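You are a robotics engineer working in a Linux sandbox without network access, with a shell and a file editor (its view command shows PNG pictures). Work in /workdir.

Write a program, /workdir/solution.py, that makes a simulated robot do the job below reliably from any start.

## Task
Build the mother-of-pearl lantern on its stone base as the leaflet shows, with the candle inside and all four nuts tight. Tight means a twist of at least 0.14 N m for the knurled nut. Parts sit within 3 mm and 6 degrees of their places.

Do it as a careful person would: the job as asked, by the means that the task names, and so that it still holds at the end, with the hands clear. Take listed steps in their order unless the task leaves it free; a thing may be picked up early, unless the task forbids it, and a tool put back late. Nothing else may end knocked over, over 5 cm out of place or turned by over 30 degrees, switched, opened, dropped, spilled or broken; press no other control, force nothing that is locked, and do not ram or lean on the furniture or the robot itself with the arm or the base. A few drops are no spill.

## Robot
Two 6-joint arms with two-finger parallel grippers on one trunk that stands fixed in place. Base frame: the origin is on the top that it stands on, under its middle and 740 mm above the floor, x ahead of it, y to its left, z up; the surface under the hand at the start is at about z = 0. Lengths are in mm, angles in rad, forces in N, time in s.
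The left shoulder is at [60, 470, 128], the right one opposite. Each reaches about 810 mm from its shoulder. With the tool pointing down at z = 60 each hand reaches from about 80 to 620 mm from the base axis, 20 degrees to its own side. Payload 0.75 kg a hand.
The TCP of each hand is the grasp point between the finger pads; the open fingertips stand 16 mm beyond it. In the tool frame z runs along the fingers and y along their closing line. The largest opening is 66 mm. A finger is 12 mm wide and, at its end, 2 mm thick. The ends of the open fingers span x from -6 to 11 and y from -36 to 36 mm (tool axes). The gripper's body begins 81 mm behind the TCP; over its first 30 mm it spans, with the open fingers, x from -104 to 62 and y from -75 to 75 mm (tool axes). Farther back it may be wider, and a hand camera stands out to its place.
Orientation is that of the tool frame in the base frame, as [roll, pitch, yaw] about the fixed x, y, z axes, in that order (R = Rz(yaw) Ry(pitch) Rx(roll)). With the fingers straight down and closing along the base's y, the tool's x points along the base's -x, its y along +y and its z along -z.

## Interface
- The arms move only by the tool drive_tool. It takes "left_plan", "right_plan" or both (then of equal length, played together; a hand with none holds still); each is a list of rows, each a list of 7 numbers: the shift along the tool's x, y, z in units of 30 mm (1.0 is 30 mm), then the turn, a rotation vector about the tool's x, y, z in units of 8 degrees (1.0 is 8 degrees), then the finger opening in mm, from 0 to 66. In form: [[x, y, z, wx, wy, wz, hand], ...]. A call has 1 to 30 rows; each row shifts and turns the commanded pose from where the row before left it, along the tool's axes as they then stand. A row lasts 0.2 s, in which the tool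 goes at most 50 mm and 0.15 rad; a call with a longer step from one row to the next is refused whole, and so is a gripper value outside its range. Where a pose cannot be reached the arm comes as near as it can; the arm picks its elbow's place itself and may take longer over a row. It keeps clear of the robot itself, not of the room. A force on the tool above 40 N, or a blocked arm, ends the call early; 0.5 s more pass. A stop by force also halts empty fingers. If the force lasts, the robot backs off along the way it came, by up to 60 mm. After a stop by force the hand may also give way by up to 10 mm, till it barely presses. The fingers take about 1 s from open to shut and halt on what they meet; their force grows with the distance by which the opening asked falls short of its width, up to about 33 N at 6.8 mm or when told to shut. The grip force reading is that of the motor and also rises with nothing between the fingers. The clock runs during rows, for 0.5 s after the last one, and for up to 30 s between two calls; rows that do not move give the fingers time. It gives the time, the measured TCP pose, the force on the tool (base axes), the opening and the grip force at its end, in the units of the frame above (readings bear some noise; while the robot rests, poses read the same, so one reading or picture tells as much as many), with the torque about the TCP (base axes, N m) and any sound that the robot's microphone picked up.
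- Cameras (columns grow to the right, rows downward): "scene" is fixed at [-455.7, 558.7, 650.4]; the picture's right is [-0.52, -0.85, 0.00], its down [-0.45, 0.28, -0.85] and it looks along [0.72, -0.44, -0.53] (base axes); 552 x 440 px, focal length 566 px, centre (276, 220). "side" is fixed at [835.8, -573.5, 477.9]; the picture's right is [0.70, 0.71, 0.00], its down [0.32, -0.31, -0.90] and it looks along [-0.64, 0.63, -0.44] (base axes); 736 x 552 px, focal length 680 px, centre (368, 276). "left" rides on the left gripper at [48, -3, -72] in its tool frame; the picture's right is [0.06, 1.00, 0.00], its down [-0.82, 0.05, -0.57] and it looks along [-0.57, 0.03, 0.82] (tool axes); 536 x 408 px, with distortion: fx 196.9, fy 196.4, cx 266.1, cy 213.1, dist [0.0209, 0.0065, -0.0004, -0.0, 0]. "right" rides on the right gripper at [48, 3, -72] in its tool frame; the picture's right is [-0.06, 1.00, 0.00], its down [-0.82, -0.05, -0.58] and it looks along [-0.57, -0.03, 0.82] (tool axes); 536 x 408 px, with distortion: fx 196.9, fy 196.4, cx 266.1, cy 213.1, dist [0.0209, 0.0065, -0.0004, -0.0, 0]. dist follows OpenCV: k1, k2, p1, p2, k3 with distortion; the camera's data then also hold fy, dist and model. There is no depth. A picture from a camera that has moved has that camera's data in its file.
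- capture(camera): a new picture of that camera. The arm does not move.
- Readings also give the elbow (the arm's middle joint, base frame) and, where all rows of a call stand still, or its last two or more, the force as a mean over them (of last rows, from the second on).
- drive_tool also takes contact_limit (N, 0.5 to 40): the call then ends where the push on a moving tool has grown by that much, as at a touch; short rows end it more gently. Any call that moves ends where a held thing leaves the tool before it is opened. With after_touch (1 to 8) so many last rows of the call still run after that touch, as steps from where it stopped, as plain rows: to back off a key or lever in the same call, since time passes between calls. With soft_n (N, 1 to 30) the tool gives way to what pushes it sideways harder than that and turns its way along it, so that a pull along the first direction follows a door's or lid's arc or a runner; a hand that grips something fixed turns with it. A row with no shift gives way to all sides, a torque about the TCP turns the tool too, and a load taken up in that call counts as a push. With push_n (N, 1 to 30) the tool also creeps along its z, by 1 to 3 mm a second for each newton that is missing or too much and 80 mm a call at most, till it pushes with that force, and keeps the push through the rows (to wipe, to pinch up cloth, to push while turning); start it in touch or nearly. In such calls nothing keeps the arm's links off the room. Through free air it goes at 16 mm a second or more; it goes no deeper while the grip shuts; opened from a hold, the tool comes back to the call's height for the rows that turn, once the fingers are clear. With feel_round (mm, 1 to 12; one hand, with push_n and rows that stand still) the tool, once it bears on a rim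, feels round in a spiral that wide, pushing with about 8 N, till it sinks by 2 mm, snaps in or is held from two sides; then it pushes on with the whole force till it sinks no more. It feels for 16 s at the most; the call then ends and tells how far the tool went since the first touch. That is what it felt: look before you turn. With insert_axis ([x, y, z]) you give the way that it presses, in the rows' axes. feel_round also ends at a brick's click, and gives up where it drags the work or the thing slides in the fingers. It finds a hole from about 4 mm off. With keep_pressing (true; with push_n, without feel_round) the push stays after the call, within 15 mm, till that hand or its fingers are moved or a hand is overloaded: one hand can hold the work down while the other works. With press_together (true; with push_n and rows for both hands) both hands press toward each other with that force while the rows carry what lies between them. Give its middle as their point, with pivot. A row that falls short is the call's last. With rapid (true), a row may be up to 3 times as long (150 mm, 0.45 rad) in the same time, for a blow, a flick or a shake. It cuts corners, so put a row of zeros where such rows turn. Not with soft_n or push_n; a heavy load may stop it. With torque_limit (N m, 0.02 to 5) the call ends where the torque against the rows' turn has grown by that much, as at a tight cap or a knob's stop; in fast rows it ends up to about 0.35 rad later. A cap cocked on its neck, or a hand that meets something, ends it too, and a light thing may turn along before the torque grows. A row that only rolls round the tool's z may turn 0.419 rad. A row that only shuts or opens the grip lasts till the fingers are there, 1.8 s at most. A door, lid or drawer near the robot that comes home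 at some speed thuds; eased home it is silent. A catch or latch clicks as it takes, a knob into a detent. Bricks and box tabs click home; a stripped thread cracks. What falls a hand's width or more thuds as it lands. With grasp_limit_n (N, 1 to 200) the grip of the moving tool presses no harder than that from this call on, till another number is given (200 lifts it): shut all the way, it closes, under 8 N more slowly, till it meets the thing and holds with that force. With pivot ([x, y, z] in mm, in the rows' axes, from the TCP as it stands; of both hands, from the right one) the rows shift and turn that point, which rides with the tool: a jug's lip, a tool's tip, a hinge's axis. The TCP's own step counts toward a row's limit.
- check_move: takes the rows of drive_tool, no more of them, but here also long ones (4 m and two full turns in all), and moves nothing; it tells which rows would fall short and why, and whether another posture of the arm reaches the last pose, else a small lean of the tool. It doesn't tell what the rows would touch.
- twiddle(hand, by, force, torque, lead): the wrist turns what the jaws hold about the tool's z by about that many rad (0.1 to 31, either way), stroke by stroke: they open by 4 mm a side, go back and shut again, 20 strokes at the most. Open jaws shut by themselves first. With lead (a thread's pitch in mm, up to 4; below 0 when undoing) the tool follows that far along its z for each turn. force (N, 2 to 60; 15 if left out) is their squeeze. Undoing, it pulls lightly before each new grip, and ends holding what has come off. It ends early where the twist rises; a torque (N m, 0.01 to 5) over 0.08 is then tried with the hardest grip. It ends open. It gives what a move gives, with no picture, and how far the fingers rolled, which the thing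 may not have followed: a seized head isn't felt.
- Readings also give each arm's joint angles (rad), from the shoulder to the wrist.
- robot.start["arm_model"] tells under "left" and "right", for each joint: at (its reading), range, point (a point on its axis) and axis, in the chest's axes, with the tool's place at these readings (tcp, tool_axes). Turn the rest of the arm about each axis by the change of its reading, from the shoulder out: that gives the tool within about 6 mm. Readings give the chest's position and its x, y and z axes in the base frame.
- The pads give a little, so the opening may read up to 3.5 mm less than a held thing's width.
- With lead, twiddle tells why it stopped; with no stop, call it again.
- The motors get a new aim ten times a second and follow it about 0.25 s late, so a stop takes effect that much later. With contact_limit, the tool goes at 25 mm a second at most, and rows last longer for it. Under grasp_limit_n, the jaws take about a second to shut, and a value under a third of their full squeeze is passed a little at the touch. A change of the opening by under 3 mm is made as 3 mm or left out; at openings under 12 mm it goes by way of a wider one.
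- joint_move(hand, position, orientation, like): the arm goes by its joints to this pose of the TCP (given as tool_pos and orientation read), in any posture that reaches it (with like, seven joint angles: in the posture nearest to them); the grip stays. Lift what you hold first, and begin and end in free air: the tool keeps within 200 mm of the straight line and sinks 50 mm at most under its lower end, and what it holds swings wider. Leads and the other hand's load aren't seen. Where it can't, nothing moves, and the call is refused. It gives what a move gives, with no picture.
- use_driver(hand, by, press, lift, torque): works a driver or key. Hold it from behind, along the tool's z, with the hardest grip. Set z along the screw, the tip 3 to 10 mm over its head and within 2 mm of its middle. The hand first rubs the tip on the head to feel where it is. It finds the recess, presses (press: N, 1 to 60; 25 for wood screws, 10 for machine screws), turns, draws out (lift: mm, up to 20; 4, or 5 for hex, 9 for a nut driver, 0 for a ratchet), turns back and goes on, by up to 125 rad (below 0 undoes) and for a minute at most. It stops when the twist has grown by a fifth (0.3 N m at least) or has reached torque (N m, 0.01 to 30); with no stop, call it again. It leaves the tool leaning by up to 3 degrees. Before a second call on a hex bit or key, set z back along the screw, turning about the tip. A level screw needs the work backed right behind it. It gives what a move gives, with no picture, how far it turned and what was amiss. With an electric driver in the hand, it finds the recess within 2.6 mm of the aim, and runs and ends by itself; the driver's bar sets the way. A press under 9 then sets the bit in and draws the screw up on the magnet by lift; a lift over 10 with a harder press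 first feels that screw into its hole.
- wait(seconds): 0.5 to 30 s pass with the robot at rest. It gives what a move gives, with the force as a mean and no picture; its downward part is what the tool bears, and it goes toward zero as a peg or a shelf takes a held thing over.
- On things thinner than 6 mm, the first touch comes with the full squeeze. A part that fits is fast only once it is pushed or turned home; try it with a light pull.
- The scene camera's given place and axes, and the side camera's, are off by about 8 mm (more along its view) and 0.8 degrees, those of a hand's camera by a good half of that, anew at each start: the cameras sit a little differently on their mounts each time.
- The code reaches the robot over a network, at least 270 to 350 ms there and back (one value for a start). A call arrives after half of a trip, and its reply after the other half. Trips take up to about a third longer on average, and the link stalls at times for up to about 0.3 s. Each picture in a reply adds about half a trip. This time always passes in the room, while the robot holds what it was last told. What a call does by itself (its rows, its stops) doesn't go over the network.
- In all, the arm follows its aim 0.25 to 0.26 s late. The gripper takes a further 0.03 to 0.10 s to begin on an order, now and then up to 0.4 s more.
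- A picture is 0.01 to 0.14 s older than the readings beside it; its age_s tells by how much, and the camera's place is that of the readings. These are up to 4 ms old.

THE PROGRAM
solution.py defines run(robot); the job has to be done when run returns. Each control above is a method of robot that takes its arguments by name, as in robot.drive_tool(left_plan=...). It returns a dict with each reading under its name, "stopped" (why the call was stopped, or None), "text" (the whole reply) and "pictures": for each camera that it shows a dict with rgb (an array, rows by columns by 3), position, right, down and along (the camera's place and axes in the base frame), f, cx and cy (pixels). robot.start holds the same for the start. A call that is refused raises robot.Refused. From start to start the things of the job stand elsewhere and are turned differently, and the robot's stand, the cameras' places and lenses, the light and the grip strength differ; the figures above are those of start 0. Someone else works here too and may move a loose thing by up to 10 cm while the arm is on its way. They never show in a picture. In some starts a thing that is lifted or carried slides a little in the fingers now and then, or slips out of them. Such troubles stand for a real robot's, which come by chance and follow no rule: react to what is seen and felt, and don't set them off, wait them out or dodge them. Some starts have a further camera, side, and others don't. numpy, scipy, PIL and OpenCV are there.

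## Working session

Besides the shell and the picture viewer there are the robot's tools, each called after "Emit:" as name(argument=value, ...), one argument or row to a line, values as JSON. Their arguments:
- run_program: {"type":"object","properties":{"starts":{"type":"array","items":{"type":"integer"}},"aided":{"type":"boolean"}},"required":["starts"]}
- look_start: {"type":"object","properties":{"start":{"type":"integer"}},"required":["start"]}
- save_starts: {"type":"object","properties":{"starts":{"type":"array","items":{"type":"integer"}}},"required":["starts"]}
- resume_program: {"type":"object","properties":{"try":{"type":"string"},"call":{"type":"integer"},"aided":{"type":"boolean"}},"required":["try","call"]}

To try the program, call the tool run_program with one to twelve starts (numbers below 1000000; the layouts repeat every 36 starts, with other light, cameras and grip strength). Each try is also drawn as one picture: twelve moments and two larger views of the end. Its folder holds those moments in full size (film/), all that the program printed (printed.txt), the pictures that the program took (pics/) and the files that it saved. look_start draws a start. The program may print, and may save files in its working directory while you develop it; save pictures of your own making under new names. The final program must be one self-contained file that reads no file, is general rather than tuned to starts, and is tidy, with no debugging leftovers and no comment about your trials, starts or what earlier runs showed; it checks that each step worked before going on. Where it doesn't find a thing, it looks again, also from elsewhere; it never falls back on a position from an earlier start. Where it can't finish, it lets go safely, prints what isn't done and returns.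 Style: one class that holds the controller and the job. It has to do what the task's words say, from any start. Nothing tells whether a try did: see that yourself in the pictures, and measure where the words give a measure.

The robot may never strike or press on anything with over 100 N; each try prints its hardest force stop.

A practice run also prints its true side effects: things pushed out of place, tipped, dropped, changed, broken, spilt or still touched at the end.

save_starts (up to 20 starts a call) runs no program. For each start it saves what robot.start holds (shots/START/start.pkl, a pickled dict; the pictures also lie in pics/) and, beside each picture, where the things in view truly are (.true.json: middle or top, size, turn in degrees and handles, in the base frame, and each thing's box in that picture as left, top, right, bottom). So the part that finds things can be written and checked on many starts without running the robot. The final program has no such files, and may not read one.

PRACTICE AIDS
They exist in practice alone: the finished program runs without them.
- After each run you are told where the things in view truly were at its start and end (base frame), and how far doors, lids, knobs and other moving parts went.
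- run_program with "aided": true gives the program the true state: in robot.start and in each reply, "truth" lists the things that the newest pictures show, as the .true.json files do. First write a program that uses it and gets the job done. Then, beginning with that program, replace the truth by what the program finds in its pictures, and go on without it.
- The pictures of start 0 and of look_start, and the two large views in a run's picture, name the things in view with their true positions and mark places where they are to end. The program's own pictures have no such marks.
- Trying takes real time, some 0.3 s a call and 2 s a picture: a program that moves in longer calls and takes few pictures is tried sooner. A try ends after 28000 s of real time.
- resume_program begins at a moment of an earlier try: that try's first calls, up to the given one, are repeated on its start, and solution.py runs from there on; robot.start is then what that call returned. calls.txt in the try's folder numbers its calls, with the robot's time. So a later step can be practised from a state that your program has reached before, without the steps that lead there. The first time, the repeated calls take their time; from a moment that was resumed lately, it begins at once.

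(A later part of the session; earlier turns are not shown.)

```bash
cd /workdir && cat src/a_geometry.py src/b_shapes.py
```

```text
"""Builds the mother-of-pearl lantern with two soft arms and their hand cameras.

One Kalman filter holds the errors of both arms and the poses of all things.
It is fed by matching the edges of simple solid models in the hand pictures.
Grasps are planned against the same models, and a part that one arm cannot
take all the way is set down for the other. Units are mm, rad, N and s.
"""
import itertools
from types import SimpleNamespace as Record

import cv2
import numpy as np
from numpy.linalg import inv, norm
from scipy.spatial import ConvexHull
from scipy.spatial.transform import Rotation

DEG = np.pi / 180


# ---------------------------------------------------------------- poses

def shift(x=0.0, y=0.0, z=0.0):
    pose = np.eye(4)
    pose[:3, 3] = x, y, z
    return pose


def spin(axis, angle):
    """A turn about the axis x (0), y (1) or z (2)."""
    i, j = (axis + 1) % 3, (axis + 2) % 3
    pose = np.eye(4)
    pose[i, i] = pose[j, j] = np.cos(angle)
    pose[j, i], pose[i, j] = np.sin(angle), -np.sin(angle)
    return pose


def motion(step):
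    """The pose for a shift and a rotation vector."""
    pose = shift(*step[:3])
    pose[:3, :3] = cv2.Rodrigues(np.array(step[3:], float))[0]
    return pose


def step_of(pose):
    return np.r_[pose[:3, 3], Rotation.from_matrix(pose[:3, :3]).as_rotvec()]


def carry(pose, points):
    return np.asarray(points, float) @ pose[:3, :3].T + pose[:3, 3]


def adjoint(pose):
    """Takes a small motion in the pose's own axes to the outer axes."""
    turn = pose[:3, :3]
    return np.block([[turn, np.cross(pose[:3, 3], turn.T).T], [np.zeros((3, 3)), turn]])


def wrap(angle):
    return (angle + np.pi) % (2 * np.pi) - np.pi


# ---------------------------------------------------------------- arms

SHOULDERS = {"left": np.array([60.0, 470.0, 128.0]), "right": np.array([60.0, -470.0, 128.0])}
JOINT_SIGNS = {"left": np.array([-1, 1, 1, -1, 1, -1]), "right": np.ones(6)}
CAMERA_MOUNTS = {"left": motion([47.9, -3.0, -71.1, -0.4908, -0.4618, 1.4584]),
                 "right": motion([47.9, 2.8, -72.1, -0.4692, -0.4986, 1.5752])}
UPPER_ARM, ELBOW_BEND = np.hypot(60, 300), np.arctan2(60, 300)
FOREARM, HAND = 300.0, 199.8
JOINT_AXES = (2, 1, 1, 2, 1, 2)
LINKS = (shift(), shift(60, 0, 300), shift(z=FOREARM), shift(), shift(), shift(z=HAND))
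JOINT_LOW = np.array([-2.9, -1.5, 0.42, -2.0, 0.35, -2.95])
JOINT_HIGH = np.array([2.9, 1.15, 2.85, 2.0, 2.12, 2.95])

# How far a joint's command has to lead it: a constant, a part per kg m of load, and the same two toward its travel.
LEADS = np.array([[0, 0, 2.5, 0], [-4.8, -24.6, 7.8, 13.9], [-4, 0, 8, 0], [0, 0, 3.5, 0], [0, -60, 3.5, 0], [0, 0, 2.5, 0]]) * 1e-3
LEAD_SPREAD = np.diag([3e-3, 4e-3, 2e-3, 3e-3])


def chain(side, joints):
    """The frames of the six joints and, last, of the tool."""
    frames, pose = [], shift(*SHOULDERS[side])
    for axis, angle, link in zip(JOINT_AXES, joints, LINKS):
        frames.append(pose)
        pose = pose @ spin(axis, angle) @ link
    return frames + [pose]


def joints_for(side, tool, least_bend=0.0):
    """Joint angles for a tool pose; out of reach, the elbow comes out with its least bend."""
    wrist = tool[:3, 3] - HAND * tool[:3, 2] - SHOULDERS[side]
    cosine = (wrist @ wrist - UPPER_ARM ** 2 - FOREARM ** 2) / (2 * UPPER_ARM * FOREARM)
    bend = np.arccos(np.clip(cosine, -1, np.cos(least_bend)))
    waist = np.arctan2(wrist[1], wrist[0])
    shoulder = (np.arctan2(norm(wrist[:2]), wrist[2]) - ELBOW_BEND
                - np.arctan2(FOREARM * np.sin(bend), UPPER_ARM + FOREARM * np.cos(bend)))
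    rest = (spin(2, waist) @ spin(1, shoulder + bend + ELBOW_BEND))[:3, :3].T @ tool[:3, :3]
    return np.array([waist, shoulder, bend + ELBOW_BEND, np.arctan2(rest[1, 2], rest[0, 2]),
                     np.arccos(np.clip(rest[2, 2], -1, 1)), np.arctan2(rest[2, 1], -rest[2, 0])])


def joint_twists(frames):
    axes = np.array([frame[:3, axis] for frame, axis in zip(frames, JOINT_AXES)])
    return np.hstack([np.cross([frame[:3, 3] for frame in frames[:6]], axes), axes]).T


def gravity_load(frames):
    """The arm's own weight about each joint, in kg m."""
    elbow, wrist, tool = frames[2][:3, 3], frames[4][:3, 3], frames[6]
    masses = np.array([1.0, 0.6, 0.3, 0.7])
    centres = np.array([elbow, (elbow + wrist) / 2, wrist, tool[:3, 3] - 110 * tool[:3, 2]])
    twists = joint_twists(frames)
    rise = twists[2][:, None] + np.outer(twists[3], centres[:, 1]) - np.outer(twists[4], centres[:, 0])
    beyond = np.arange(4) >= np.array([0, 0, 1, 2, 3, 3])[:, None]
    return -(rise * beyond) @ masses / 1000


def lead_terms(side, joints, way):
    load = gravity_load(chain(side, joints))
    return np.c_[np.ones(6), load, way, way * abs(load)]


def raised(side, joints, rise, inward=0):
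    """Joint angles that lift the tool and draw it in, the more so where the reach ends."""
    change = shift(-inward * np.cos(joints[0]), -inward * np.sin(joints[0]), rise)
    lifted = joints_for(side, change @ chain(side, joints)[6], JOINT_LOW[2] - ELBOW_BEND)
    return np.clip(lifted, JOINT_LOW, JOINT_HIGH) if rise or inward else joints


def stride_between(side, first, second):
    """The length of a move in mm; a turn counts as the way of a point 220 mm from its axis."""
    step = step_of(inv(chain(side, first)[6]) @ chain(side, second)[6])
    return max(norm(step[:3]), 220 * norm(step[3:]), 150 * abs(second - first).max())


def outward_pose(side, reach, azimuth, height, tilt, roll):
    """A tool pose about a shoulder; the angles (degrees) count toward the other arm."""
    mirror = 1 if side == "right" else -1
    return (shift(*SHOULDERS[side][:2]) @ spin(2, mirror * azimuth * DEG) @ shift(reach, 0, height)
            @ spin(1, np.pi - tilt * DEG) @ spin(2, mirror * roll * DEG))


SURVEY = [(440, 62, 280, 0, 0), (250, 100, 270, -10, 45), (330, 50, 270, -10, 0), (330, 50, 270, -10, -45),
          (450, 30, 270, 15, 0), (400, 0, 270, 0, 45), (330, 0, 270, -10, 45), (200, -5, 270, -10, 0)]
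PARKED = (220, 0, 280, -5, 0)

# ---------------------------------------------------------------- shapes

# Each material's range of warmth (log of red over blue), redness (the share of
# it that lies between red and green) and light (log, against the table).
ANY, DARK, EBONY, WOOD, PINE, BRASS, WAX, SHELL, INLAY, PAPER, PRINT, TABLE = range(12)
COLOURS = {
    DARK: ((-0.25, 0.17), (-9.0, 9.0), (-4.0, -0.50)),
    EBONY: ((0.12, 0.90), (0.36, 1.20), (-4.0, -0.42)),
    WOOD: ((0.47, 1.50), (0.41, 0.64), (-1.3, 0.40)),
    PINE: ((0.21, 0.55), (0.22, 0.46), (-0.9, 0.50)),
    BRASS: ((0.48, 4.00), (0.11, 0.37), (-1.5, 0.65)),
    WAX: ((0.22, 1.15), (-0.15, 0.19), (-0.7, 0.80)),
    SHELL: ((-0.14, 0.42), (-9.0, 9.0), (-0.75, 0.85)),
    INLAY: ((0.38, 1.30), (0.39, 0.64), (-1.7, 0.05)),
    PAPER: ((0.00, 0.26), (-9.0, 9.0), (-0.75, 0.40)),
    PRINT: ((-0.10, 1.30), (-9.0, 9.0), (-3.0, -0.70)),
    TABLE: ((-0.40, 0.20), (-9.0, 9.0), (-1.1, 0.50)),
}


def rectangle(length, width, x=0.0, y=0.0):
    return np.array([[-1, -1], [1, -1], [1, 1], [-1, 1]]) * [length / 2, width / 2] + [x, y]


def circle(radius, x=0.0, y=0.0, count=24):
    angles = np.arange(count) * 2 * np.pi / count
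    return radius * np.c_[np.cos(angles), np.sin(angles)] + [x, y]


def level(outline, z):
    return np.c_[outline, np.full(len(outline), z)]


def lines(starts, ends):
    return [("edges", pair) for pair in np.stack([starts, ends], 1).astype(float)]


def loop(outline, z):
    return lines(level(outline, z), np.roll(level(outline, z), -1, 0))


def ring(radius, z, x=0.0, y=0.0):
    count = 24 if radius > 8 else 10
    return loop(circle(radius / np.cos(np.pi / count), x, y, count), z)


def solid(corners, material):
    corners = np.array(corners, float)
    planes = ConvexHull(corners).equations
    planes = planes[np.unique(planes.round(4) + 0.0, axis=0, return_index=True)[1]]
    touching = abs(corners @ planes[:, :3].T + planes[:, 3]) < 1e-3
    rims = [np.linspace(corners[i], corners[j], int(norm(corners[i] - corners[j]) / 5) + 2)
            for i, j in itertools.combinations(range(len(corners)), 2) if (touching[i] & touching[j]).sum() > 1]
    centre = corners.mean(0)
    return [("solids", Record(corners=corners, planes=planes, material=material, centre=centre,
                              radius=norm(corners - centre, axis=1).max(),
                              rim=np.unique(np.vstack(rims).round(2), axis=0)))]


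def prism(outline, bottom, top, material):
    return solid(np.vstack([level(outline, bottom), level(outline, top)]), material)


def block(outline, bottom, top, material):
    """A prism with all its edges."""
    return (prism(outline, bottom, top, material) + loop(outline, bottom) + loop(outline, top)
            + lines(level(outline, bottom), level(outline, top)))


def lathe(profile, material, x=0.0, y=0.0):
    """A convex turned part, from (radius, height) pairs."""
    count = 12 if max(profile)[0] > 5 else 6
    return (solid(np.vstack([level(circle(r, x, y, count), z) for r, z in profile]), material)
            + [("cones", (x, y, *low, *high)) for low, high in zip(profile, profile[1:])])


def shape(pieces, bevel=0.0, contrast=1.0):
    """A solid model; a bevel leaves it open by so much where the edges of its faces across y show."""
    parts = {key: [value for kind, value in pieces if kind == key] for key in ("edges", "cones", "solids")}
    corners = np.vstack([piece.corners for piece in parts["solids"]])
    centre = (corners.min(0) + corners.max(0)) / 2
    return Record(edges=np.reshape(parts["edges"], (-1, 2, 3)), cones=parts["cones"], solids=parts["solids"], bevel=bevel,
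                  contrast=contrast, corners=corners, centre=centre, radius=norm(corners - centre, axis=1).max(),
                  rim=np.vstack([piece.rim for piece in parts["solids"]]))


def outline_from(form, eye):
    """The edges of a shape, with the silhouettes of its round parts as seen from eye."""
    edges = [form.edges]
    for x, y, r0, z0, r1, z1 in form.cones:
        ratio = (r0 + (r1 - r0) * (eye[2] - z0) / (z1 - z0)) / (np.hypot(eye[0] - x, eye[1] - y) + 1e-6)
        if abs(ratio) < 1:
            for angle in np.arctan2(eye[1] - y, eye[0] - x) + np.arccos(ratio) * np.array([-1, 1]):
                c, s = np.cos(angle), np.sin(angle)
                edges.append([[[x + r0 * c, y + r0 * s, z0], [x + r1 * c, y + r1 * s, z1]]])
    return np.concatenate(edges)


DECK, ROD_TIP, RODS = 35.8, 153.5, rectangle(88, 88)


def base_shape():
    pieces = prism(rectangle(146, 146), 0, 24, DARK) + block(rectangle(124, 124), 24, DECK, WOOD) + ring(23.75, DECK)
    for x, y in RODS:
        pieces += (loop(rectangle(23.3, 23.3, x, y), DECK) + ring(1.8, ROD_TIP, x, y)
                   + lathe([(2.9, DECK), (2.9, ROD_TIP - 1.4), (1.8, ROD_TIP)], BRASS, x, y))
    return shape(pieces)


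def post_shape():
    side = level([[10.2, -10.2], [10.2, -3.7], [7, -3.7], [7, 3.7], [10.2, 3.7]], 0)
    grooved = np.vstack([carry(spin(2, k * np.pi / 2), side)[:, :2] for k in range(4)])
    square = rectangle(22, 22)
    return shape(prism(rectangle(21.6, 21.6), 0, 104, EBONY) + loop(grooved, 104) + ring(3.6, 104)
                 + [edge for k, edge in enumerate(loop(grooved * 1.06, 0)) if k % 5 in (0, 4)]
                 + lines(level(square, 0), level(square, 104)))


def frame_shape():
    pieces = block(rectangle(120, 120), 0, 10, WOOD) + ring(25.7, 10)
    return shape(pieces + [edge for x, y in RODS for edge in ring(3.55, 10, x, y)])


def leaflet_shape():
    """A board that leans back, on its props, with the two dark drawings of its bottom row."""
    def on_board(outline, depth):
        return carry(spin(1, 30 * DEG), np.c_[np.full(len(outline), depth), outline])

    board, drawings = rectangle(421, 301, 0, 155.5), [rectangle(68, 66.5, -125, 52), circle(31, 26, 52, 6)]
    pieces = solid(np.vstack([on_board(board, 0), level(rectangle(190, 421, 100), 0)]), PAPER)
    for outline in drawings:
        pieces += solid(np.vstack([on_board(outline, -0.3), on_board(outline, 0)]), PRINT)
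    for outline in (board, drawings[0]):
        pieces += lines(on_board(outline, -0.3), np.roll(on_board(outline, -0.3), -1, 0))
    return shape(pieces)


def finger_shape(sign):
    outer, inner = [(7.6, 3.2, 16), (17.8, 23.3, -33)], [(-1.1, -0.3, 16), (-20.7, 5.25, -35)]
    blade = outer + inner + [(-1.5, 3.2, 16), (-13, 23.3, -33), (7.6, -0.3, 16), (19, 5.25, -35)]
    knuckle = [(x, y, z) for y, z, xs in ((5.3, -35, (-21, 22)), (23, -33, (-16, 18)), (28, -43, (-22, 24)),
                                          (28, -57, (-24, 26)), (7, -57, (-27, 30)), (6.5, -45, (-27, 30))) for x in xs]
    outer, inner, blade, knuckle = (np.array(points) * [1, sign, 1] for points in (outer, inner, blade, knuckle))
    return shape(solid(blade, DARK) + solid(knuckle, DARK) + prism(rectangle(44, 22, 0, 18 * sign), -77, -57, DARK)
                 + lines([outer[0], inner[0]], [outer.mean(0), inner[1]]))


SHAPES = {
    "base": base_shape(),
    "leaflet": leaflet_shape(),
    "post rack": shape(block(rectangle(50, 220), 0, 12, PINE)
                       + [peg for y in (-81, -27, 27, 81) for peg in prism(circle(3, 0, y, 4), 12, 38, PINE)]),
    "panel rack": shape(block(rectangle(92, 190), 0, 18, PINE)),
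    "pane rack": shape(block(rectangle(92, 190), 0, 18, PINE)),
    "post": post_shape(),
    "panel": shape(block(rectangle(72, 3.8), 0, 40, INLAY), 0.3),
    "pane": shape(block(rectangle(71.6, 3.4), 0, 58, SHELL), 0.4, 0.8),
    "frame": frame_shape(),
    "cup": shape(lathe([(23, 0), (23, 20)], BRASS) + ring(23, 0) + ring(23, 20) + ring(19.1, 20)),
    "candle": shape(lathe([(18, 0), (18, 40)], WAX) + ring(18, 0) + ring(18, 40)),
    "cowl": shape(lathe([(24, 0), (24, 10)], WOOD) + lathe([(36, 10), (36, 12), (7, 30)], WOOD) + ring(36, 11)
                  + lathe([(6, 30), (9.2, 37), (7.6, 47.5), (4.7, 51)], EBONY) + ring(4.7, 51)),
    "nut": shape(lathe([(7, 0), (7, 9.6)], BRASS) + lathe([(11, 9.6), (11, 18.8), (5, 21.6)], BRASS)
                 + ring(7, 0) + ring(11, 9.6) + ring(11, 18.8), contrast=0.6),
}
FINISHED = shape(prism(rectangle(122, 122), 0, 165, ANY))
STAND = shape(prism(rectangle(140, 140), 0, 14, ANY))  # what the frame lies on at first
FINGERS = {sign: finger_shape(sign) for sign in (-1, 1)}
PALM = shape(prism(rectangle(62, 150), -130, -76, DARK) + prism(rectangle(20, 20, 52), -110, -69, DARK)
             + prism(rectangle(70, 42, -69), -135, -88, DARK) + lathe([(35, -230), (35, -130)], DARK))
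FOREARM_SHAPE = shape(lathe([(42, -FOREARM - 30), (42, 35)], DARK))

# What each rack holds: the kind of part, the pitch and the height of the part's foot.
RACKS = {"post rack": ("post", 54, 12), "panel rack": ("panel", 46, 5), "pane rack": ("pane", 46, 5)}
RACK_DEPTH = 13.0

# How a thing is searched for: its telling material and the turns (degrees) to begin with; a round thing has one.
QUARTER, HALF = (0, 22, 45, 68), range(0, 180, 20)
LOOKS = {"base": (WOOD, QUARTER), "leaflet": (PRINT, (-12, 0, 12)), "post rack": (PINE, HALF),
         "panel rack": (PINE, HALF), "pane rack": (PINE, HALF), "frame": (WOOD, QUARTER), "cowl": (WOOD, (0,)),
         "candle": (WAX, (0,)), "cup": (BRASS, (0,)), "nut": (BRASS, (0,)),
         "post": (EBONY, QUARTER), "panel": (INLAY, HALF), "pane": (SHELL, HALF)}


def lying(radius, length):
    return shift(-length / 2, 0, radius) @ spin(1, np.pi / 2)


# The ways in which a thing may rest on the table, each with its rank: how many quarter turns it is from upright.
RESTS = {kind: [(0, shift())] for kind in SHAPES} | {
    "frame": [(0, shift(z=14)), (0, shift())],
    "nut": [(0, shift()), (1, lying(11, 21.6)), (2, shift(z=21.6) @ spin(1, np.pi))],
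    "cup": [(0, shift()), (1, lying(23, 20))],
    "candle": [(0, shift()), (1, lying(18, 40))],
    "post": [(0, shift()), (1, lying(11, 104))],
    "panel": [(2, shift(0, 20, 2) @ spin(0, np.pi / 2))],
    "pane": [(2, shift(0, 29, 2) @ spin(0, np.pi / 2))],
}
ON_END = {"panel": lying(36, 40), "pane": lying(36, 58)}


def rack_slots(kind):
    _, pitch, foot = RACKS[kind]
    return [shift(0, pitch * (k - 1.5), foot) for k in range(4)]


FIXTURES = shape(lathe([(50, 0), (50, 75)], DARK) + lathe([(30, 75), (30, 600)], DARK)
                 + [piece for x, y, _ in SHOULDERS.values()
                    for piece in lathe([(105, 0), (105, 25)], DARK, x, y) + lathe([(75, 25), (75, 130)], DARK, x, y)])
WALL = shape(prism(rectangle(900, 40, -30, -720), 0, 600, ANY))  # the house, to the right of the base


def pack(scene):
    """The solids of (shape, pose) pairs, laid out for quick distances."""
    pieces = [Record(planes=piece.planes @ inv(pose), corners=carry(pose, piece.corners), rim=carry(pose, piece.rim))
              for form, pose in scene for piece in form.solids]
    planes, corners = [piece.planes for piece in pieces], [piece.corners for piece in pieces]
    return Record(pieces=pieces, planes=np.vstack(planes), corners=np.vstack(corners),
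                  first_planes=np.cumsum([0, *map(len, planes)])[:-1], first_corners=np.cumsum([0, *map(len, corners)])[:-1])


FOREARM_PACK = pack([(FOREARM_SHAPE, shift())])


def clearance(mover, pose, world, enough):
    """The gap between a pack in a pose and another pack, or a value of at least `enough`."""
    def heights(planes, place, points):
        planes = planes @ place
        return planes[:, :3] @ points.T + planes[:, 3:]

    def parted(first, place, second):
        lowest = np.minimum.reduceat(heights(first.planes, place, second.corners), second.first_corners, 1)
        return np.maximum.reduceat(lowest, first.first_planes, 0)

    back = inv(pose)
    bounds = np.maximum(parted(mover, back, world), parted(world, pose, mover).T)
    for index in np.argsort(bounds, axis=None):
        i, j = divmod(index, bounds.shape[1])
        if bounds[i, j] >= enough or enough < -2:
            break
        own, other = mover.pieces[i], world.pieces[j]
        near = min(heights(own.planes, back, other.rim).max(0).min(), heights(other.planes, pose, own.rim).max(0).min())
        enough = min(enough, max(near, bounds[i, j]))
    return enough


# ---------------------------------------------------------------- the parts and their places

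def grasps(point, width, tilts, gap=7.0, ahead=2.0, beyond=0.0, axes=shift()):
    """Ways to hold a part across its y: a place on the pads (ahead of and beyond the TCP) comes to a point of it."""
    return [Record(tool=axes @ shift(*point) @ spin(1, np.pi - tilt * DEG) @ shift(-ahead, 0, -beyond), width=width,
                   opening=min(width + 2 * gap, 66.0), cost=cost, give=0) for tilt, cost in tilts.items()]


def turns_about_z(count):
    return [spin(2, k * 2 * np.pi / count) for k in range(count)]


POST_FOOT, POST_TOP = 31.0, 135.0
PLATES = ("panel", "pane")

# A nut: the height of its knurl, the thread's length and pitch, and the wrist's turn to either side in a stroke.
KNURL, THREAD, PITCH, STROKE = 14.0, 5.5, 1.0, 2.7
LEAST_TWIST, AMPLE_TWIST = 0.18, 0.25  # N m as read: the wrist's friction comes on top of the 0.14 N m that are asked
LEANING = {0: 0.3, 12: 0.0, 24: 0.4, 36: 1.5, -12: 1.0}
AWKWARD = {-24: 3.0, -12: 2.0, 0: 2.0, 12: 2.0, 24: 2.0, 36: 2.5, 48: 3.0}
TIPPING = {-60: 0.5, -45: 0.0, 45: 0.0, 60: 0.5, 90: 0.0, 132: 0.0, -132: 0.0}

# In the leaflet's order. Seats are in the base's frame; the gate is the height above a seat at which the part has to
# find an opening; the guide is the kind of part that forms that opening; a part may slide its last mm (drop) by itself.
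PARTS = {
    "cup": Record(grasps=grasps((0, 0, 25), 46, {0: 0, -5: 0.2, 5: 0.2}), likes=turns_about_z(24),
                  seats=[shift(z=30)], gate=5.8, guide=None, drop=0),
    "candle": Record(grasps=grasps((0, 0, 38), 36, {0: 0, -7: 0.2, 7: 0.1}), likes=turns_about_z(24),
                     seats=[shift(z=34)], gate=16, guide="cup", drop=0),
    "post": Record(grasps=grasps((0, 0, 91), 22, LEANING), likes=turns_about_z(4),
                   seats=[shift(x, y, POST_FOOT) for x, y in RODS], gate=ROD_TIP - POST_FOOT, guide=None, drop=0),
    "panel": Record(grasps=[grasp for tilt in (0, -6, 12, 24, 36, 48)
                            for grasp in grasps((min(tilt * 0.7, 10), 0, 42), 4, {tilt: abs(tilt) / 30}, 8)],
                    likes=turns_about_z(2), seats=[turn @ shift(0, 44, DECK) for turn in turns_about_z(4)],
                    gate=POST_TOP - DECK, guide="post", drop=48),
    "pane": Record(grasps=grasps((0, 0, 54), 4, LEANING, 8), likes=turns_about_z(2),
                   seats=[turn @ shift(0, 44, DECK + 40) for turn in turns_about_z(4)], gate=POST_TOP - DECK - 40,
                   guide="post", drop=0),
    "frame": Record(grasps=grasps((0, 42.6, 2.5), 35, {0: 0, 12: 0.3, 24: 1.0}, 7, 3, 15), likes=turns_about_z(4),
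                    seats=[shift(z=POST_TOP)], gate=ROD_TIP - POST_TOP, guide=None, drop=0),
    "nut": Record(grasps=grasps((0, 0, 22), 22, {0: 0}, ahead=0), likes=turns_about_z(24),
                  seats=[shift(x, y, POST_TOP + 10) for x, y in RODS], gate=ROD_TIP - POST_TOP - 10, guide=None, drop=0),
    "cowl": Record(grasps=grasps((0, 0, 34), 18.4, {0: 0, 12: 0.2, 24: 1.0}, 7, 1, 14), likes=turns_about_z(24),
                   seats=[shift(z=POST_TOP + 2.6)], gate=7.4, guide="frame", drop=0),
}

# Further grasps, for a part that stands where the usual ones do not get at it.
SPARE_GRASPS = {
    "cup": grasps((0, 0, 13), 46, AWKWARD, beyond=10),
    "candle": grasps((0, 0, 28), 36, AWKWARD, beyond=10),
    "post": grasps((0, 0, 98), 22, AWKWARD),
    "panel": [grasp for x in (-18, 0, 18) for grasp in grasps((x, 0, 32), 4, AWKWARD, 8, beyond=12)],
    "pane": [grasp for x in (-18, 0, 18) for grasp in grasps((x, 0, 48), 4, AWKWARD, 8, beyond=12)],
    "frame": grasps((0, 42.6, 3.5), 35, AWKWARD, 7, 3, 15),
    "nut": grasps((0, 0, 13), 22, AWKWARD | {60: 4.0}, beyond=10),
    "cowl": grasps((0, 0, 36), 18.4, AWKWARD, 7, 1, 14),
}

# Grasps by which a fallen part is turned on the table or tipped up; a plate goes by its edges onto its end first.
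TIPPING_GRASPS = {
    "cup": grasps((0, 0, 11), 46, TIPPING, beyond=6),
    "candle": grasps((0, 0, 24), 36, TIPPING, beyond=6),
    "post": grasps((0, 0, 72), 22, TIPPING, beyond=11),
    "nut": grasps((0, 0, KNURL), 22, TIPPING, beyond=11),
} | {kind: grasps((-22, 0, height - 12), 4, {45: 0}, 8, beyond=6)
     + grasps((0, 0, 52), height, TIPPING, beyond=17, axes=inv(ON_END[kind]) @ spin(2, np.pi / 2))
     for kind, height in (("panel", 40), ("pane", 58))}
```

```bash
cd /workdir && cat src/c_pictures.py src/d_filter.py
```

```text
# ---------------------------------------------------------------- pictures

def camera_pose(picture):
    pose = shift(*picture["position"])
    u, _, v = np.linalg.svd(np.column_stack([picture["right"], picture["down"], picture["along"]]))
    pose[:3, :3] = u @ v
    return pose


def develop(picture):
    """Straightens a picture and rates each pixel's likeness to each material."""
    lens = np.array([[picture["f"], 0, picture["cx"]], [0, picture.get("fy", picture["f"]), picture["cy"]], [0, 0, 1]])
    height, width = picture["rgb"].shape[:2]
    u, v = cv2.initUndistortRectifyMap(lens, np.array(picture.get("dist", [0] * 5), float), None, lens,
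                                       (width, height), cv2.CV_32FC1)
    rgb = cv2.remap(np.asarray(picture["rgb"], np.float32), u, v, cv2.INTER_CUBIC, borderMode=cv2.BORDER_REPLICATE)
    red, green, blue = cv2.split(np.log(np.maximum(cv2.GaussianBlur(rgb, (0, 0), 0.7), 0) + 8))
    tones = np.stack([red - blue, red - green, green])
    grey = (abs(tones[0] - 0.05) < 0.15) & (abs(tones[1]) < 0.1) & (green > 4.7)
    table = np.median(tones[:, grey], 1) if grey.sum() > 2000 else (0.05, 0.0, 5.3)
    warmth, red_part, light = (tone - float(middle) for tone, middle in zip(tones, table))
    tones = warmth, red_part / np.maximum(warmth, 0.1), light
    likeness = np.zeros((len(COLOURS) + 1, height, width), np.float32)
    glare = np.clip((rgb[:, :, 0] - 240) / 10, 0, 1)  # where red is cut off, a thing looks less warm and less red than it is
    for material, ranges in COLOURS.items():
        inside = [np.minimum(tone - low + glare * loss * max(low, 0), high - tone) / soft
                  for tone, (low, high), soft, loss in zip(tones, ranges, (0.16, 0.08, 0.3), (0.4, 1.0, 0))]
        likeness[material] = np.clip(np.minimum.reduce(inside) + 0.5, 0, 1)
    return Record(rgb=rgb, likeness=likeness, valid=(u > 1) & (u < width - 2) & (v > 3) & (v < height - 2),
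                  focal=lens.diagonal()[:2], centre=lens[:2, 2], size=np.array([width, height]))


def project(view, points):
    return view.centre + view.focal * points[..., :2] / np.maximum(points[..., 2:], 1e-3)


def pixel(view, places):
    """Row and column indices of picture places, kept within the picture."""
    index = np.clip(np.rint(places), 0, view.size - 1).astype(int)
    return index[..., 1], index[..., 0]


def cast(view, places, scene):
    """Depth and material of what (shape, pose in the camera) pairs show at picture places."""
    rays = np.c_[(places - view.centre) / view.focal, np.ones(len(places))]
    units = rays / norm(rays, axis=1, keepdims=True)
    depth, material = np.full(len(rays), np.inf), np.full(len(rays), ANY)
    for form, pose in scene:
        eye = -pose[:3, 3] @ pose[:3, :3]
        for piece in form.solids:
            towards = pose[:3, :3] @ (piece.centre - eye)
            clear = towards @ towards - piece.radius ** 2
            near = np.flatnonzero(units @ towards > (np.sqrt(clear) if clear > 0 else -np.inf))
            if len(near):
                slope = piece.planes[:, :3] @ (rays[near] @ pose[:3, :3]).T
                slope[abs(slope) < 1e-9] = 1e-9
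                cross = -(piece.planes[:, :3] @ eye + piece.planes[:, 3])[:, None] / slope
                enter, leave = np.where(slope < 0, cross, -1e9).max(0), np.where(slope > 0, cross, 1e9).min(0)
                hit = (enter > 0) & (enter < leave) & (enter < depth[near])
                depth[near[hit]], material[near[hit]] = enter[hit], piece.material
    return depth, material


def paint(view, scene, canvas, origin=(0, 0), scale=1.0):
    """Draws the materials of (shape, pose in the camera) pairs, later ones on top."""
    for form, pose in scene:
        for piece in form.solids:
            corners = carry(pose, piece.corners)
            if corners[:, 2].min() < 5:
                corners = carry(pose, piece.rim)
                corners = corners[corners[:, 2] > 5]
            if len(corners) > 2:
                hull = cv2.convexHull(np.rint((project(view, corners) - origin) * scale * 16).astype(np.int32))
                cv2.fillConvexPoly(canvas, hull, int(piece.material), cv2.LINE_8, 4)
    return canvas


def edge_samples(view, form, pose):
    """Points along a shape's edges, some 5 pixels apart: their places, normals, weights and play by a bevel."""
    edges = carry(pose, outline_from(form, inv(pose)[:3, 3]))
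    span = edges[:, 1] - edges[:, 0]
    counts = np.clip(norm(span, axis=1) * view.focal[0] / np.maximum(edges[:, :, 2].mean(1), 30) / 5, 1, 40).astype(int)
    which = np.repeat(np.arange(len(edges)), counts)
    share = (np.arange(len(which)) - np.repeat(np.cumsum(counts) - counts, counts) + 0.5) / counts[which]
    points = edges[which, 0] + share[:, None] * span[which]
    places = project(view, points)
    along = (project(view, points + 0.01 * span[which] / counts[which, None]) - places) * 100
    length = norm(along, axis=1) + 1e-9
    keep = ((points[:, 2] > 15) & (length > 0.5) & (places > 2).all(1) & (places < view.size - 3).all(1)
            & view.valid[pixel(view, places)])
    normals = np.c_[-along[:, 1], along[:, 0]] / length[:, None]
    plays = form.bevel * np.outer(np.sign((points - pose[:3, 3]) @ pose[:3, 1]), pose[:3, 1])
    return points[keep], places[keep], normals[keep], np.minimum(length[keep] / 5, 1), plays[keep]


def edge_candidates(view, places, normals, sides, reach):
    """Offsets and merits of the likeliest edges across each sample, given the materials on its two sides."""
    steps = np.arange(-reach - 3, reach + 3.1, 0.5)
    across = places[:, None] + steps[:, None] * normals[:, None]
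    profile = 0
    for aside in (-1.3, 0, 1.3):
        where = (across + aside * normals[:, None, ::-1] * [1, -1]).astype(np.float32)
        profile = profile + cv2.remap(view.rgb, where, None, cv2.INTER_CUBIC, borderMode=cv2.BORDER_REPLICATE) / 3
    slope = norm(cv2.filter2D(profile, -1, np.array([[-0.1, -0.35, -0.5, 0, 0.5, 0.35, 0.1]]) * 2 / 3), axis=2)
    index = pixel(view, across)
    before, after = (view.likeness[(side[:, None], *index)] for side in sides)
    unlike_table = (sides != SHELL)[:, :, None]
    fit_before = np.where(sides[0][:, None] == ANY, 1 - after * unlike_table[1], before)[:, :-8]
    fit_after = np.where(sides[1][:, None] == ANY, 1 - before * unlike_table[0], after)[:, 8:]
    left, middle, right = slope[:, 3:-5], slope[:, 4:-4], slope[:, 5:-3]
    merit = ((middle > left) & (middle >= right)) * view.valid[index][:, 4:-4] * middle ** 2 / (middle ** 2 + 12 ** 2)
    merit = merit * (0.3 + 0.7 * fit_before) * (0.3 + 0.7 * fit_after)
    offsets = steps[4:-4] + 0.25 * np.clip((left - right) / (left - 2 * middle + right - 1e-6), -1, 1)
    best = np.argsort(-merit, axis=1)[:, :3 + int(reach) // 5]
    return np.take_along_axis(offsets, best, 1), np.take_along_axis(merit, best, 1)


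def settle_edges(edges, guess, blurs):
    """Moves an estimate (in units of its own spread) to where the edges agree; gives it with its worth."""
    for blur in blurs:
        miss = edges.offsets - (edges.gain @ guess)[:, None]
        votes = edges.merits * np.exp(-0.5 * (miss / blur) ** 2)
        total = votes.sum(1) + 0.12
        weight = edges.weights / total / max(blur, 0.8) ** 2
        certainty = np.eye(len(guess)) + edges.gain.T @ (edges.gain * (weight * votes.sum(1))[:, None])
        guess = guess + np.linalg.solve(certainty, edges.gain.T @ (weight * (votes * miss).sum(1)) - guess)
    return Record(guess=guess, certainty=certainty, support=votes.max(1),
                  worth=edges.weights @ np.log(total) - 0.5 * guess @ guess)


def match_edges(edges, spread, rng):
    """The best agreement of the edges within the estimate's spread (in pixels)."""
    starts = np.zeros((1, edges.gain.shape[1]))
    blur = float(np.clip(spread / 3, 1.2, 3.5))
    if spread > 1.2:
        _, sizes, ways = np.linalg.svd(edges.gain, full_matrices=False)
        ways = ways[:max(1, (sizes / np.sqrt(len(edges.gain)) > blur / 3).sum())]
        trials = rng.normal(0, 1.3, (600, len(ways))) @ ways
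        some = slice(None, None, len(edges.gain) // 150 + 1)
        miss = edges.offsets[some] - (trials @ edges.gain[some].T)[:, :, None]
        worth = np.log((edges.merits[some] * np.exp(-0.5 * (miss / blur) ** 2)).max(2) + 0.12) @ edges.weights[some]
        starts = np.vstack([starts, trials[np.argsort(0.3 * (trials ** 2).sum(1) - worth)[:5]]])
    return max((settle_edges(edges, start, np.geomspace(blur, 0.7, 9)) for start in starts), key=lambda fit: fit.worth)


BORDER = 60


def unexplained(view, scene):
    """At half size and with a border: how much each pixel speaks for each material, and where nothing known is."""
    size = tuple(view.size // 2)
    free = (cv2.dilate(paint(view, scene, np.zeros(size[::-1], np.uint8), 0.5, 0.5), np.ones((3, 3))) == 0) & view.valid[::2, ::2]
    evidence = np.array([1.6 * cv2.resize(layer, size, interpolation=cv2.INTER_AREA) - 0.6 for layer in view.likeness])
    return np.pad(evidence * free, ((0, 0), (BORDER, BORDER), (BORDER, BORDER))), np.pad(free, BORDER)


def rate_pose(view, search, pose):
    """How well a thing in a pose covers its materials, with bare table around it; up to 1."""
    pose = search.to_camera @ pose
    places = project(view, carry(pose, search.corners)) / 2 + BORDER
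    left, top = np.clip(places.min(0) - 4, 0, np.array(search.free.shape[::-1]) - 1).astype(int)
    right, bottom = np.clip(places.max(0) + 6, (left + 1, top + 1), search.free.shape[::-1]).astype(int)
    drawn = paint(view, [(form, pose @ slot) for form, slot in search.members],
                  np.zeros((bottom - top, right - left), np.uint8), (np.array([left, top]) - BORDER) * 2 + 0.5, 0.5)
    window, free = search.evidence[:, top:bottom, left:right], search.free[top:bottom, left:right]
    sums = np.bincount(drawn.ravel(), np.take_along_axis(window, drawn[None], 0).ravel(), len(window))
    counts = np.bincount(drawn[free], minlength=len(window))
    counts[search.telling] = np.count_nonzero(drawn == search.telling)
    if counts[search.telling] < 6:
        return -1.0
    roots = np.sqrt(counts[1:])
    around = (cv2.dilate(drawn, np.ones((7, 7))) > 0) & (cv2.dilate(drawn, np.ones((3, 3))) == 0)
    bare = window[TABLE][around].sum() / max(around.sum(), 1)
    return (sums[1:] / np.maximum(roots, 1)).sum() / roots.sum() - 0.45 * (1 - bare)


def best_poses(view, search, rest, turns):
    """The best rated poses of a thing that rests on the table in a given way."""
    def pose_at(place):
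        return shift(*place[:2]) @ spin(2, place[2]) @ rest

    def climb(place, worth):
        stride = np.array([grid / 2, grid / 2, 7 * DEG])
        while stride[0] > 1:
            tries = [place + sign * step for step in np.diag(stride)[:3 if len(turns) > 1 else 2] for sign in (-1, 1)]
            rates = [rate_pose(view, search, pose_at(other)) for other in tries]
            if max(rates) > worth + 1e-3:
                worth, place = max(rates), tries[int(np.argmax(rates))]
            else:
                stride = stride / 2
        return worth, pose_at(place)

    form = search.members[0][0]
    mark = max((piece for piece in form.solids if piece.material == search.telling), key=lambda piece: piece.radius)
    grid = float(np.clip(mark.radius / 3, 7, 22))
    spots = np.mgrid[-20:720:grid, -740:740:grid].reshape(2, -1).T
    marks = carry(search.to_camera, level(spots, carry(rest, mark.centre)[2]))
    rows, columns = pixel(view, project(view, marks))
    smooth = cv2.blur(np.maximum(search.evidence[search.telling], 0), (int(grid / 2) | 1,) * 2)
    spots = spots[(smooth[rows // 2 + BORDER, columns // 2 + BORDER] > 0.3) & (marks[:, 2] > 60) & (norm(marks, axis=1) < 600)
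                  & (rows % (view.size[1] - 1) > 0) & (columns % (view.size[0] - 1) > 0)]
    seeds = np.reshape([(*(spot - carry(spin(2, turn) @ rest, mark.centre)[:2]), turn)
                        for spot in spots for turn in turns], (-1, 3))
    rates = np.array([rate_pose(view, search, pose_at(seed)) for seed in seeds])
    found = []
    while len(found) < 4 and len(seeds) and rates.max() > 0.05:
        seed = seeds[rates.argmax()]
        found.append(climb(seed, rates.max()))
        rates[norm(seeds[:, :2] - seed[:2], axis=1) < 1.5 * grid] = -1
    return found

# ---------------------------------------------------------------- the robot and its job

MOUNT, OFFSET, FLEX, WANDER = slice(0, 6), slice(6, 12), slice(12, 18), slice(18, 24)
ARM_SPREAD = np.r_[[5.0] * 3, [0.6 * DEG] * 3, np.array([0.6, 1.0, 1.5, 2.5, 2.5, 2.5]) * DEG,
                   np.array([0, 2.0, 3.5, 12.0, 12.0, 0]) * DEG, np.array([0.6, 0.8, 1.0, 1.5, 1.5, 1.5]) * 1e-3]
PATIENCE = 40  # steps without progress before the job is given up; a setback counts three
Trouble = RuntimeError  # raised by a step that did not work


class LanternBuilder:
    """Controls both arms and builds the lantern."""

    def __init__(self, robot):
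        self.robot = robot
        self.reading = robot.start
        self.rng = np.random.default_rng(0)
        self.covariance = np.zeros((0, 0))
        self.bodies, self.stands, self.setbacks = [], [], 0
        self.arms = {side: self.new_arm(side) for side in SHOULDERS}
        for kind in LOOKS:
            for _ in PARTS[kind].seats if kind in PARTS else [None]:
                self.new_body(kind)
        self.base = self.all("base")[0]
        for kind, (held, _, _) in RACKS.items():
            for part, slot in zip(self.all(held), rack_slots(kind)):
                part.parent, part.local = self.all(kind)[0], slot
                self.covariance[part.states, part.states] = np.square([0.5, 0.5, 0.1, 0.5 * DEG, 0.3 * DEG, 0.5 * DEG])

    # ---- what is known about the arms and the things

    def new_states(self, spread):
        first = len(self.covariance)
        self.covariance = np.pad(self.covariance, (0, len(spread)))
        states = np.arange(first, first + len(spread))
        self.covariance[states, states] = np.square(spread)
        return states

    def new_arm(self, side):
        joints = self.read_joints(side)
        return Record(name=side, kind="arm", side=side, states=self.new_states(ARM_SPREAD), errors=np.zeros(len(ARM_SPREAD)),
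                      joints=joints, looked_from=joints, opening=66.0, grip=66.0, held=None, parked=False, clear_above=0.0,
                      aim=None, way=np.zeros(6), leads=LEADS.copy(), lead_doubt=np.array([LEAD_SPREAD ** 2] * 6),
                      travelled=[], mount=CAMERA_MOUNTS[side])

    def new_body(self, kind):
        self.bodies.append(Record(name=f"{kind} {len(self.all(kind)) + 1}", kind=kind, form=SHAPES[kind], parent=None, local=None,
                                  states=self.new_states(np.zeros(6)), share=None, seat=None, last=None, width=0, gate=0.0,
                                  rank=0, regrip=False, handled=0, slack=False))

    def read_joints(self, side):
        return np.delete(self.reading[side + "_joint angles"], 2) * JOINT_SIGNS[side]

    @staticmethod
    def joint_errors(arm, joints):
        return arm.errors[OFFSET] + arm.errors[WANDER] + arm.errors[FLEX] * gravity_load(chain(arm.side, joints))

    def hand_pose(self, arm, joints):
        return chain(arm.side, joints + self.joint_errors(arm, joints))[6]

    def pose(self, thing):
        """The true pose of a hand or a body, as far as it is known."""
        if thing is None:
            return np.eye(4)
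        if thing.kind == "arm":
            return self.hand_pose(thing, thing.joints)
        return self.pose(thing.parent) @ thing.local

    def camera(self, arm):
        return self.pose(arm) @ arm.mount @ motion(arm.errors[MOUNT])

    def sensitivity(self, thing):
        """How a hand or a body moves with each of the filter's states."""
        rows = np.zeros((6, len(self.covariance)))
        if thing is not None and thing.kind == "arm":
            frames = chain(thing.side, thing.joints)
            rows[:, thing.states[OFFSET]] = rows[:, thing.states[WANDER]] = twists = joint_twists(frames)
            rows[:, thing.states[FLEX]] = twists * gravity_load(frames)
        elif thing is not None:
            rows += self.sensitivity(thing.parent)
            rows[:, thing.states] = adjoint(self.pose(thing))
        return rows

    def locate(self, body, parent, pose, spread, axes=None):
        """Starts a body's estimate afresh; the spread (mm and degrees) is along the axes of a given pose."""
        body.parent, body.local = parent, inv(self.pose(parent)) @ pose
        self.covariance[body.states, :] = self.covariance[:, body.states] = 0
        self.loosen(body, spread, axes)

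    def loosen(self, body, spread, axes=None):
        pose = self.pose(body)
        axes = shift(*carry(pose, body.form.centre)) if axes is None else axes
        root = adjoint(inv(pose) @ axes) * np.multiply(spread, [1, 1, 1, DEG, DEG, DEG])
        self.covariance[np.ix_(body.states, body.states)] += root @ root.T

    def known(self):
        return [body for body in self.bodies
                if body.local is not None and (body.parent is None or getattr(body.parent, "local", 0) is not None)]

    def belief(self):
        return (self.covariance.copy(), [arm.errors for arm in self.arms.values()],
                [(body.parent, body.local) for body in self.bodies])

    def believe(self, belief, correction=None):
        """Goes back to an earlier belief, with a correction of all states."""
        self.covariance = belief[0].copy()
        correction = np.zeros(len(self.covariance)) if correction is None else correction
        for arm, errors in zip(self.arms.values(), belief[1]):
            arm.errors = errors + correction[arm.states]
        for body, (parent, local) in zip(self.bodies, belief[2]):
            body.parent, body.local = parent, None if local is None else local @ motion(correction[body.states])

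    def age(self, arm):
        """Forgets the arm's passing errors as it moves on."""
        keep = 0.95 * np.exp(-norm(arm.joints - arm.looked_from) / 0.6)
        states = arm.states[WANDER]
        arm.errors = np.r_[arm.errors[:WANDER.start], keep * arm.errors[WANDER]]
        self.covariance[states, :] *= keep
        self.covariance[:, states] *= keep
        self.covariance[states, states] += (1 - keep ** 2) * ARM_SPREAD[WANDER] ** 2
        arm.looked_from = arm.joints

    # ---- seeing

    @staticmethod
    def fingers(arm, opening=None):
        """The fingers, as bodies that ride on the hand."""
        half = (arm.opening if opening is None else opening) / 2
        return [Record(kind="finger", form=form, parent=arm, local=shift(y=sign * half)) for sign, form in FINGERS.items()]

    def other(self, arm):
        return next(other for other in self.arms.values() if other is not arm)

    def limb(self, arm):
        """An arm from its elbow on, as bodies."""
        forearm = Record(kind="forearm", form=FOREARM_SHAPE, parent=None, local=chain(arm.side, arm.joints)[3])
        return [forearm, Record(kind="palm", form=PALM, parent=arm, local=shift())] + self.fingers(arm)

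    def in_sight(self, view):
        return self.known() + self.limb(self.other(view.arm)) + self.fingers(view.arm)

    def scene(self, view, bodies):
        to_camera = inv(self.camera(view.arm))
        return [(body.form, to_camera @ self.pose(body)) for body in bodies]

    def measure(self, view, bodies, roots):
        """The bodies' visible edges, their candidates in the picture and how they move with the estimate."""
        samples = [edge_samples(view, form, pose) for form, pose in self.scene(view, bodies)]
        owner = np.repeat(np.arange(len(bodies)), [len(sample[0]) for sample in samples])
        points, places, normals, weights, plays = (np.concatenate(column) for column in zip(*samples))
        depth, material = cast(view, np.vstack([places, places - 2 * normals, places + 2 * normals]),
                               self.scene(view, self.in_sight(view)))
        depth, sides = depth.reshape(3, -1), material.reshape(3, -1)[1:]
        seen = (depth[0] > points[:, 2] - 1) & (depth[1:].min(0) > points[:, 2] - 25)
        if weights[seen].sum() < 3:
            return None
        owner, points, places, normals, weights = (a[seen] for a in (owner, points, places, normals, weights))
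        pull = normals * view.focal / points[:, 2:]
        pull = np.c_[pull, -(pull * points[:, :2]).sum(1) / points[:, 2]]
        gain = np.c_[np.einsum("ni,nik->nk", np.c_[pull, np.cross(points, pull)], roots[owner]), (pull * plays[seen]).sum(1)]
        spread = float(np.percentile(norm(gain, axis=1), 90))
        return Record(owner=owner, places=places, normals=normals, sides=sides[:, seen], weights=weights, gain=gain, spread=spread)

    def fit(self, view, bodies, least=0.25):
        """Corrects the estimate by the bodies' edges, if enough of them are found.

        Gives the share of the expected edges that was found, or None where too few are in view.
        """
        arm, before = view.arm, self.belief()
        camera = self.camera(arm)
        own = self.sensitivity(arm)
        own[:, arm.states[MOUNT]] = adjoint(camera)
        relative = np.vstack([adjoint(inv(camera)) @ (self.sensitivity(arm if body.kind == "finger" else body) - own)
                              for body in bodies])
        sizes, ways = np.linalg.eigh(relative @ self.covariance @ relative.T)
        sizes, ways = np.sqrt(sizes[sizes > 1e-9]), ways[:, sizes > 1e-9]
        roots, spill = (ways * sizes).reshape(len(bodies), 6, -1), self.covariance @ relative.T @ ways / sizes
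        guess = np.zeros(len(sizes) + 1)
        for body in bodies:
            body.share = None
        for attempt in range(4):
            edges = self.measure(view, bodies, roots)
            if edges is None:
                self.believe(before)
                return None
            reach = min(int(3 * edges.spread) + 3, 36) if attempt == 0 else 4
            edges.offsets, edges.merits = edge_candidates(view, edges.places, edges.normals, edges.sides, reach)
            edges.offsets += (edges.gain[:, :-1] @ guess[:-1])[:, None]
            match = (settle_edges(edges, guess, np.geomspace(1.5, 0.7, 6)) if attempt
                     else match_edges(edges, edges.spread, self.rng))
            moved, guess = abs(edges.gain @ (match.guess - guess)).max(), match.guess
            self.believe(before, spill @ guess[:-1])
            if moved < 1.2:
                break
        support = match.support / np.array([body.form.contrast for body in bodies])[edges.owner]
        share = edges.weights @ support / edges.weights.sum()
        for index, body in enumerate(bodies):
            weights = edges.weights * (edges.owner == index)
            body.share = weights @ support / weights.sum() if weights.sum() > 3 else None
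        self.trace(view, bodies, edges, match, share)  # DEV
        if share < least:
            self.believe(before)
        else:
            self.covariance -= spill @ (np.eye(len(sizes)) - inv(match.certainty)[:-1, :-1]) @ spill.T
            self.covariance = (self.covariance + self.covariance.T) / 2
        return share
```

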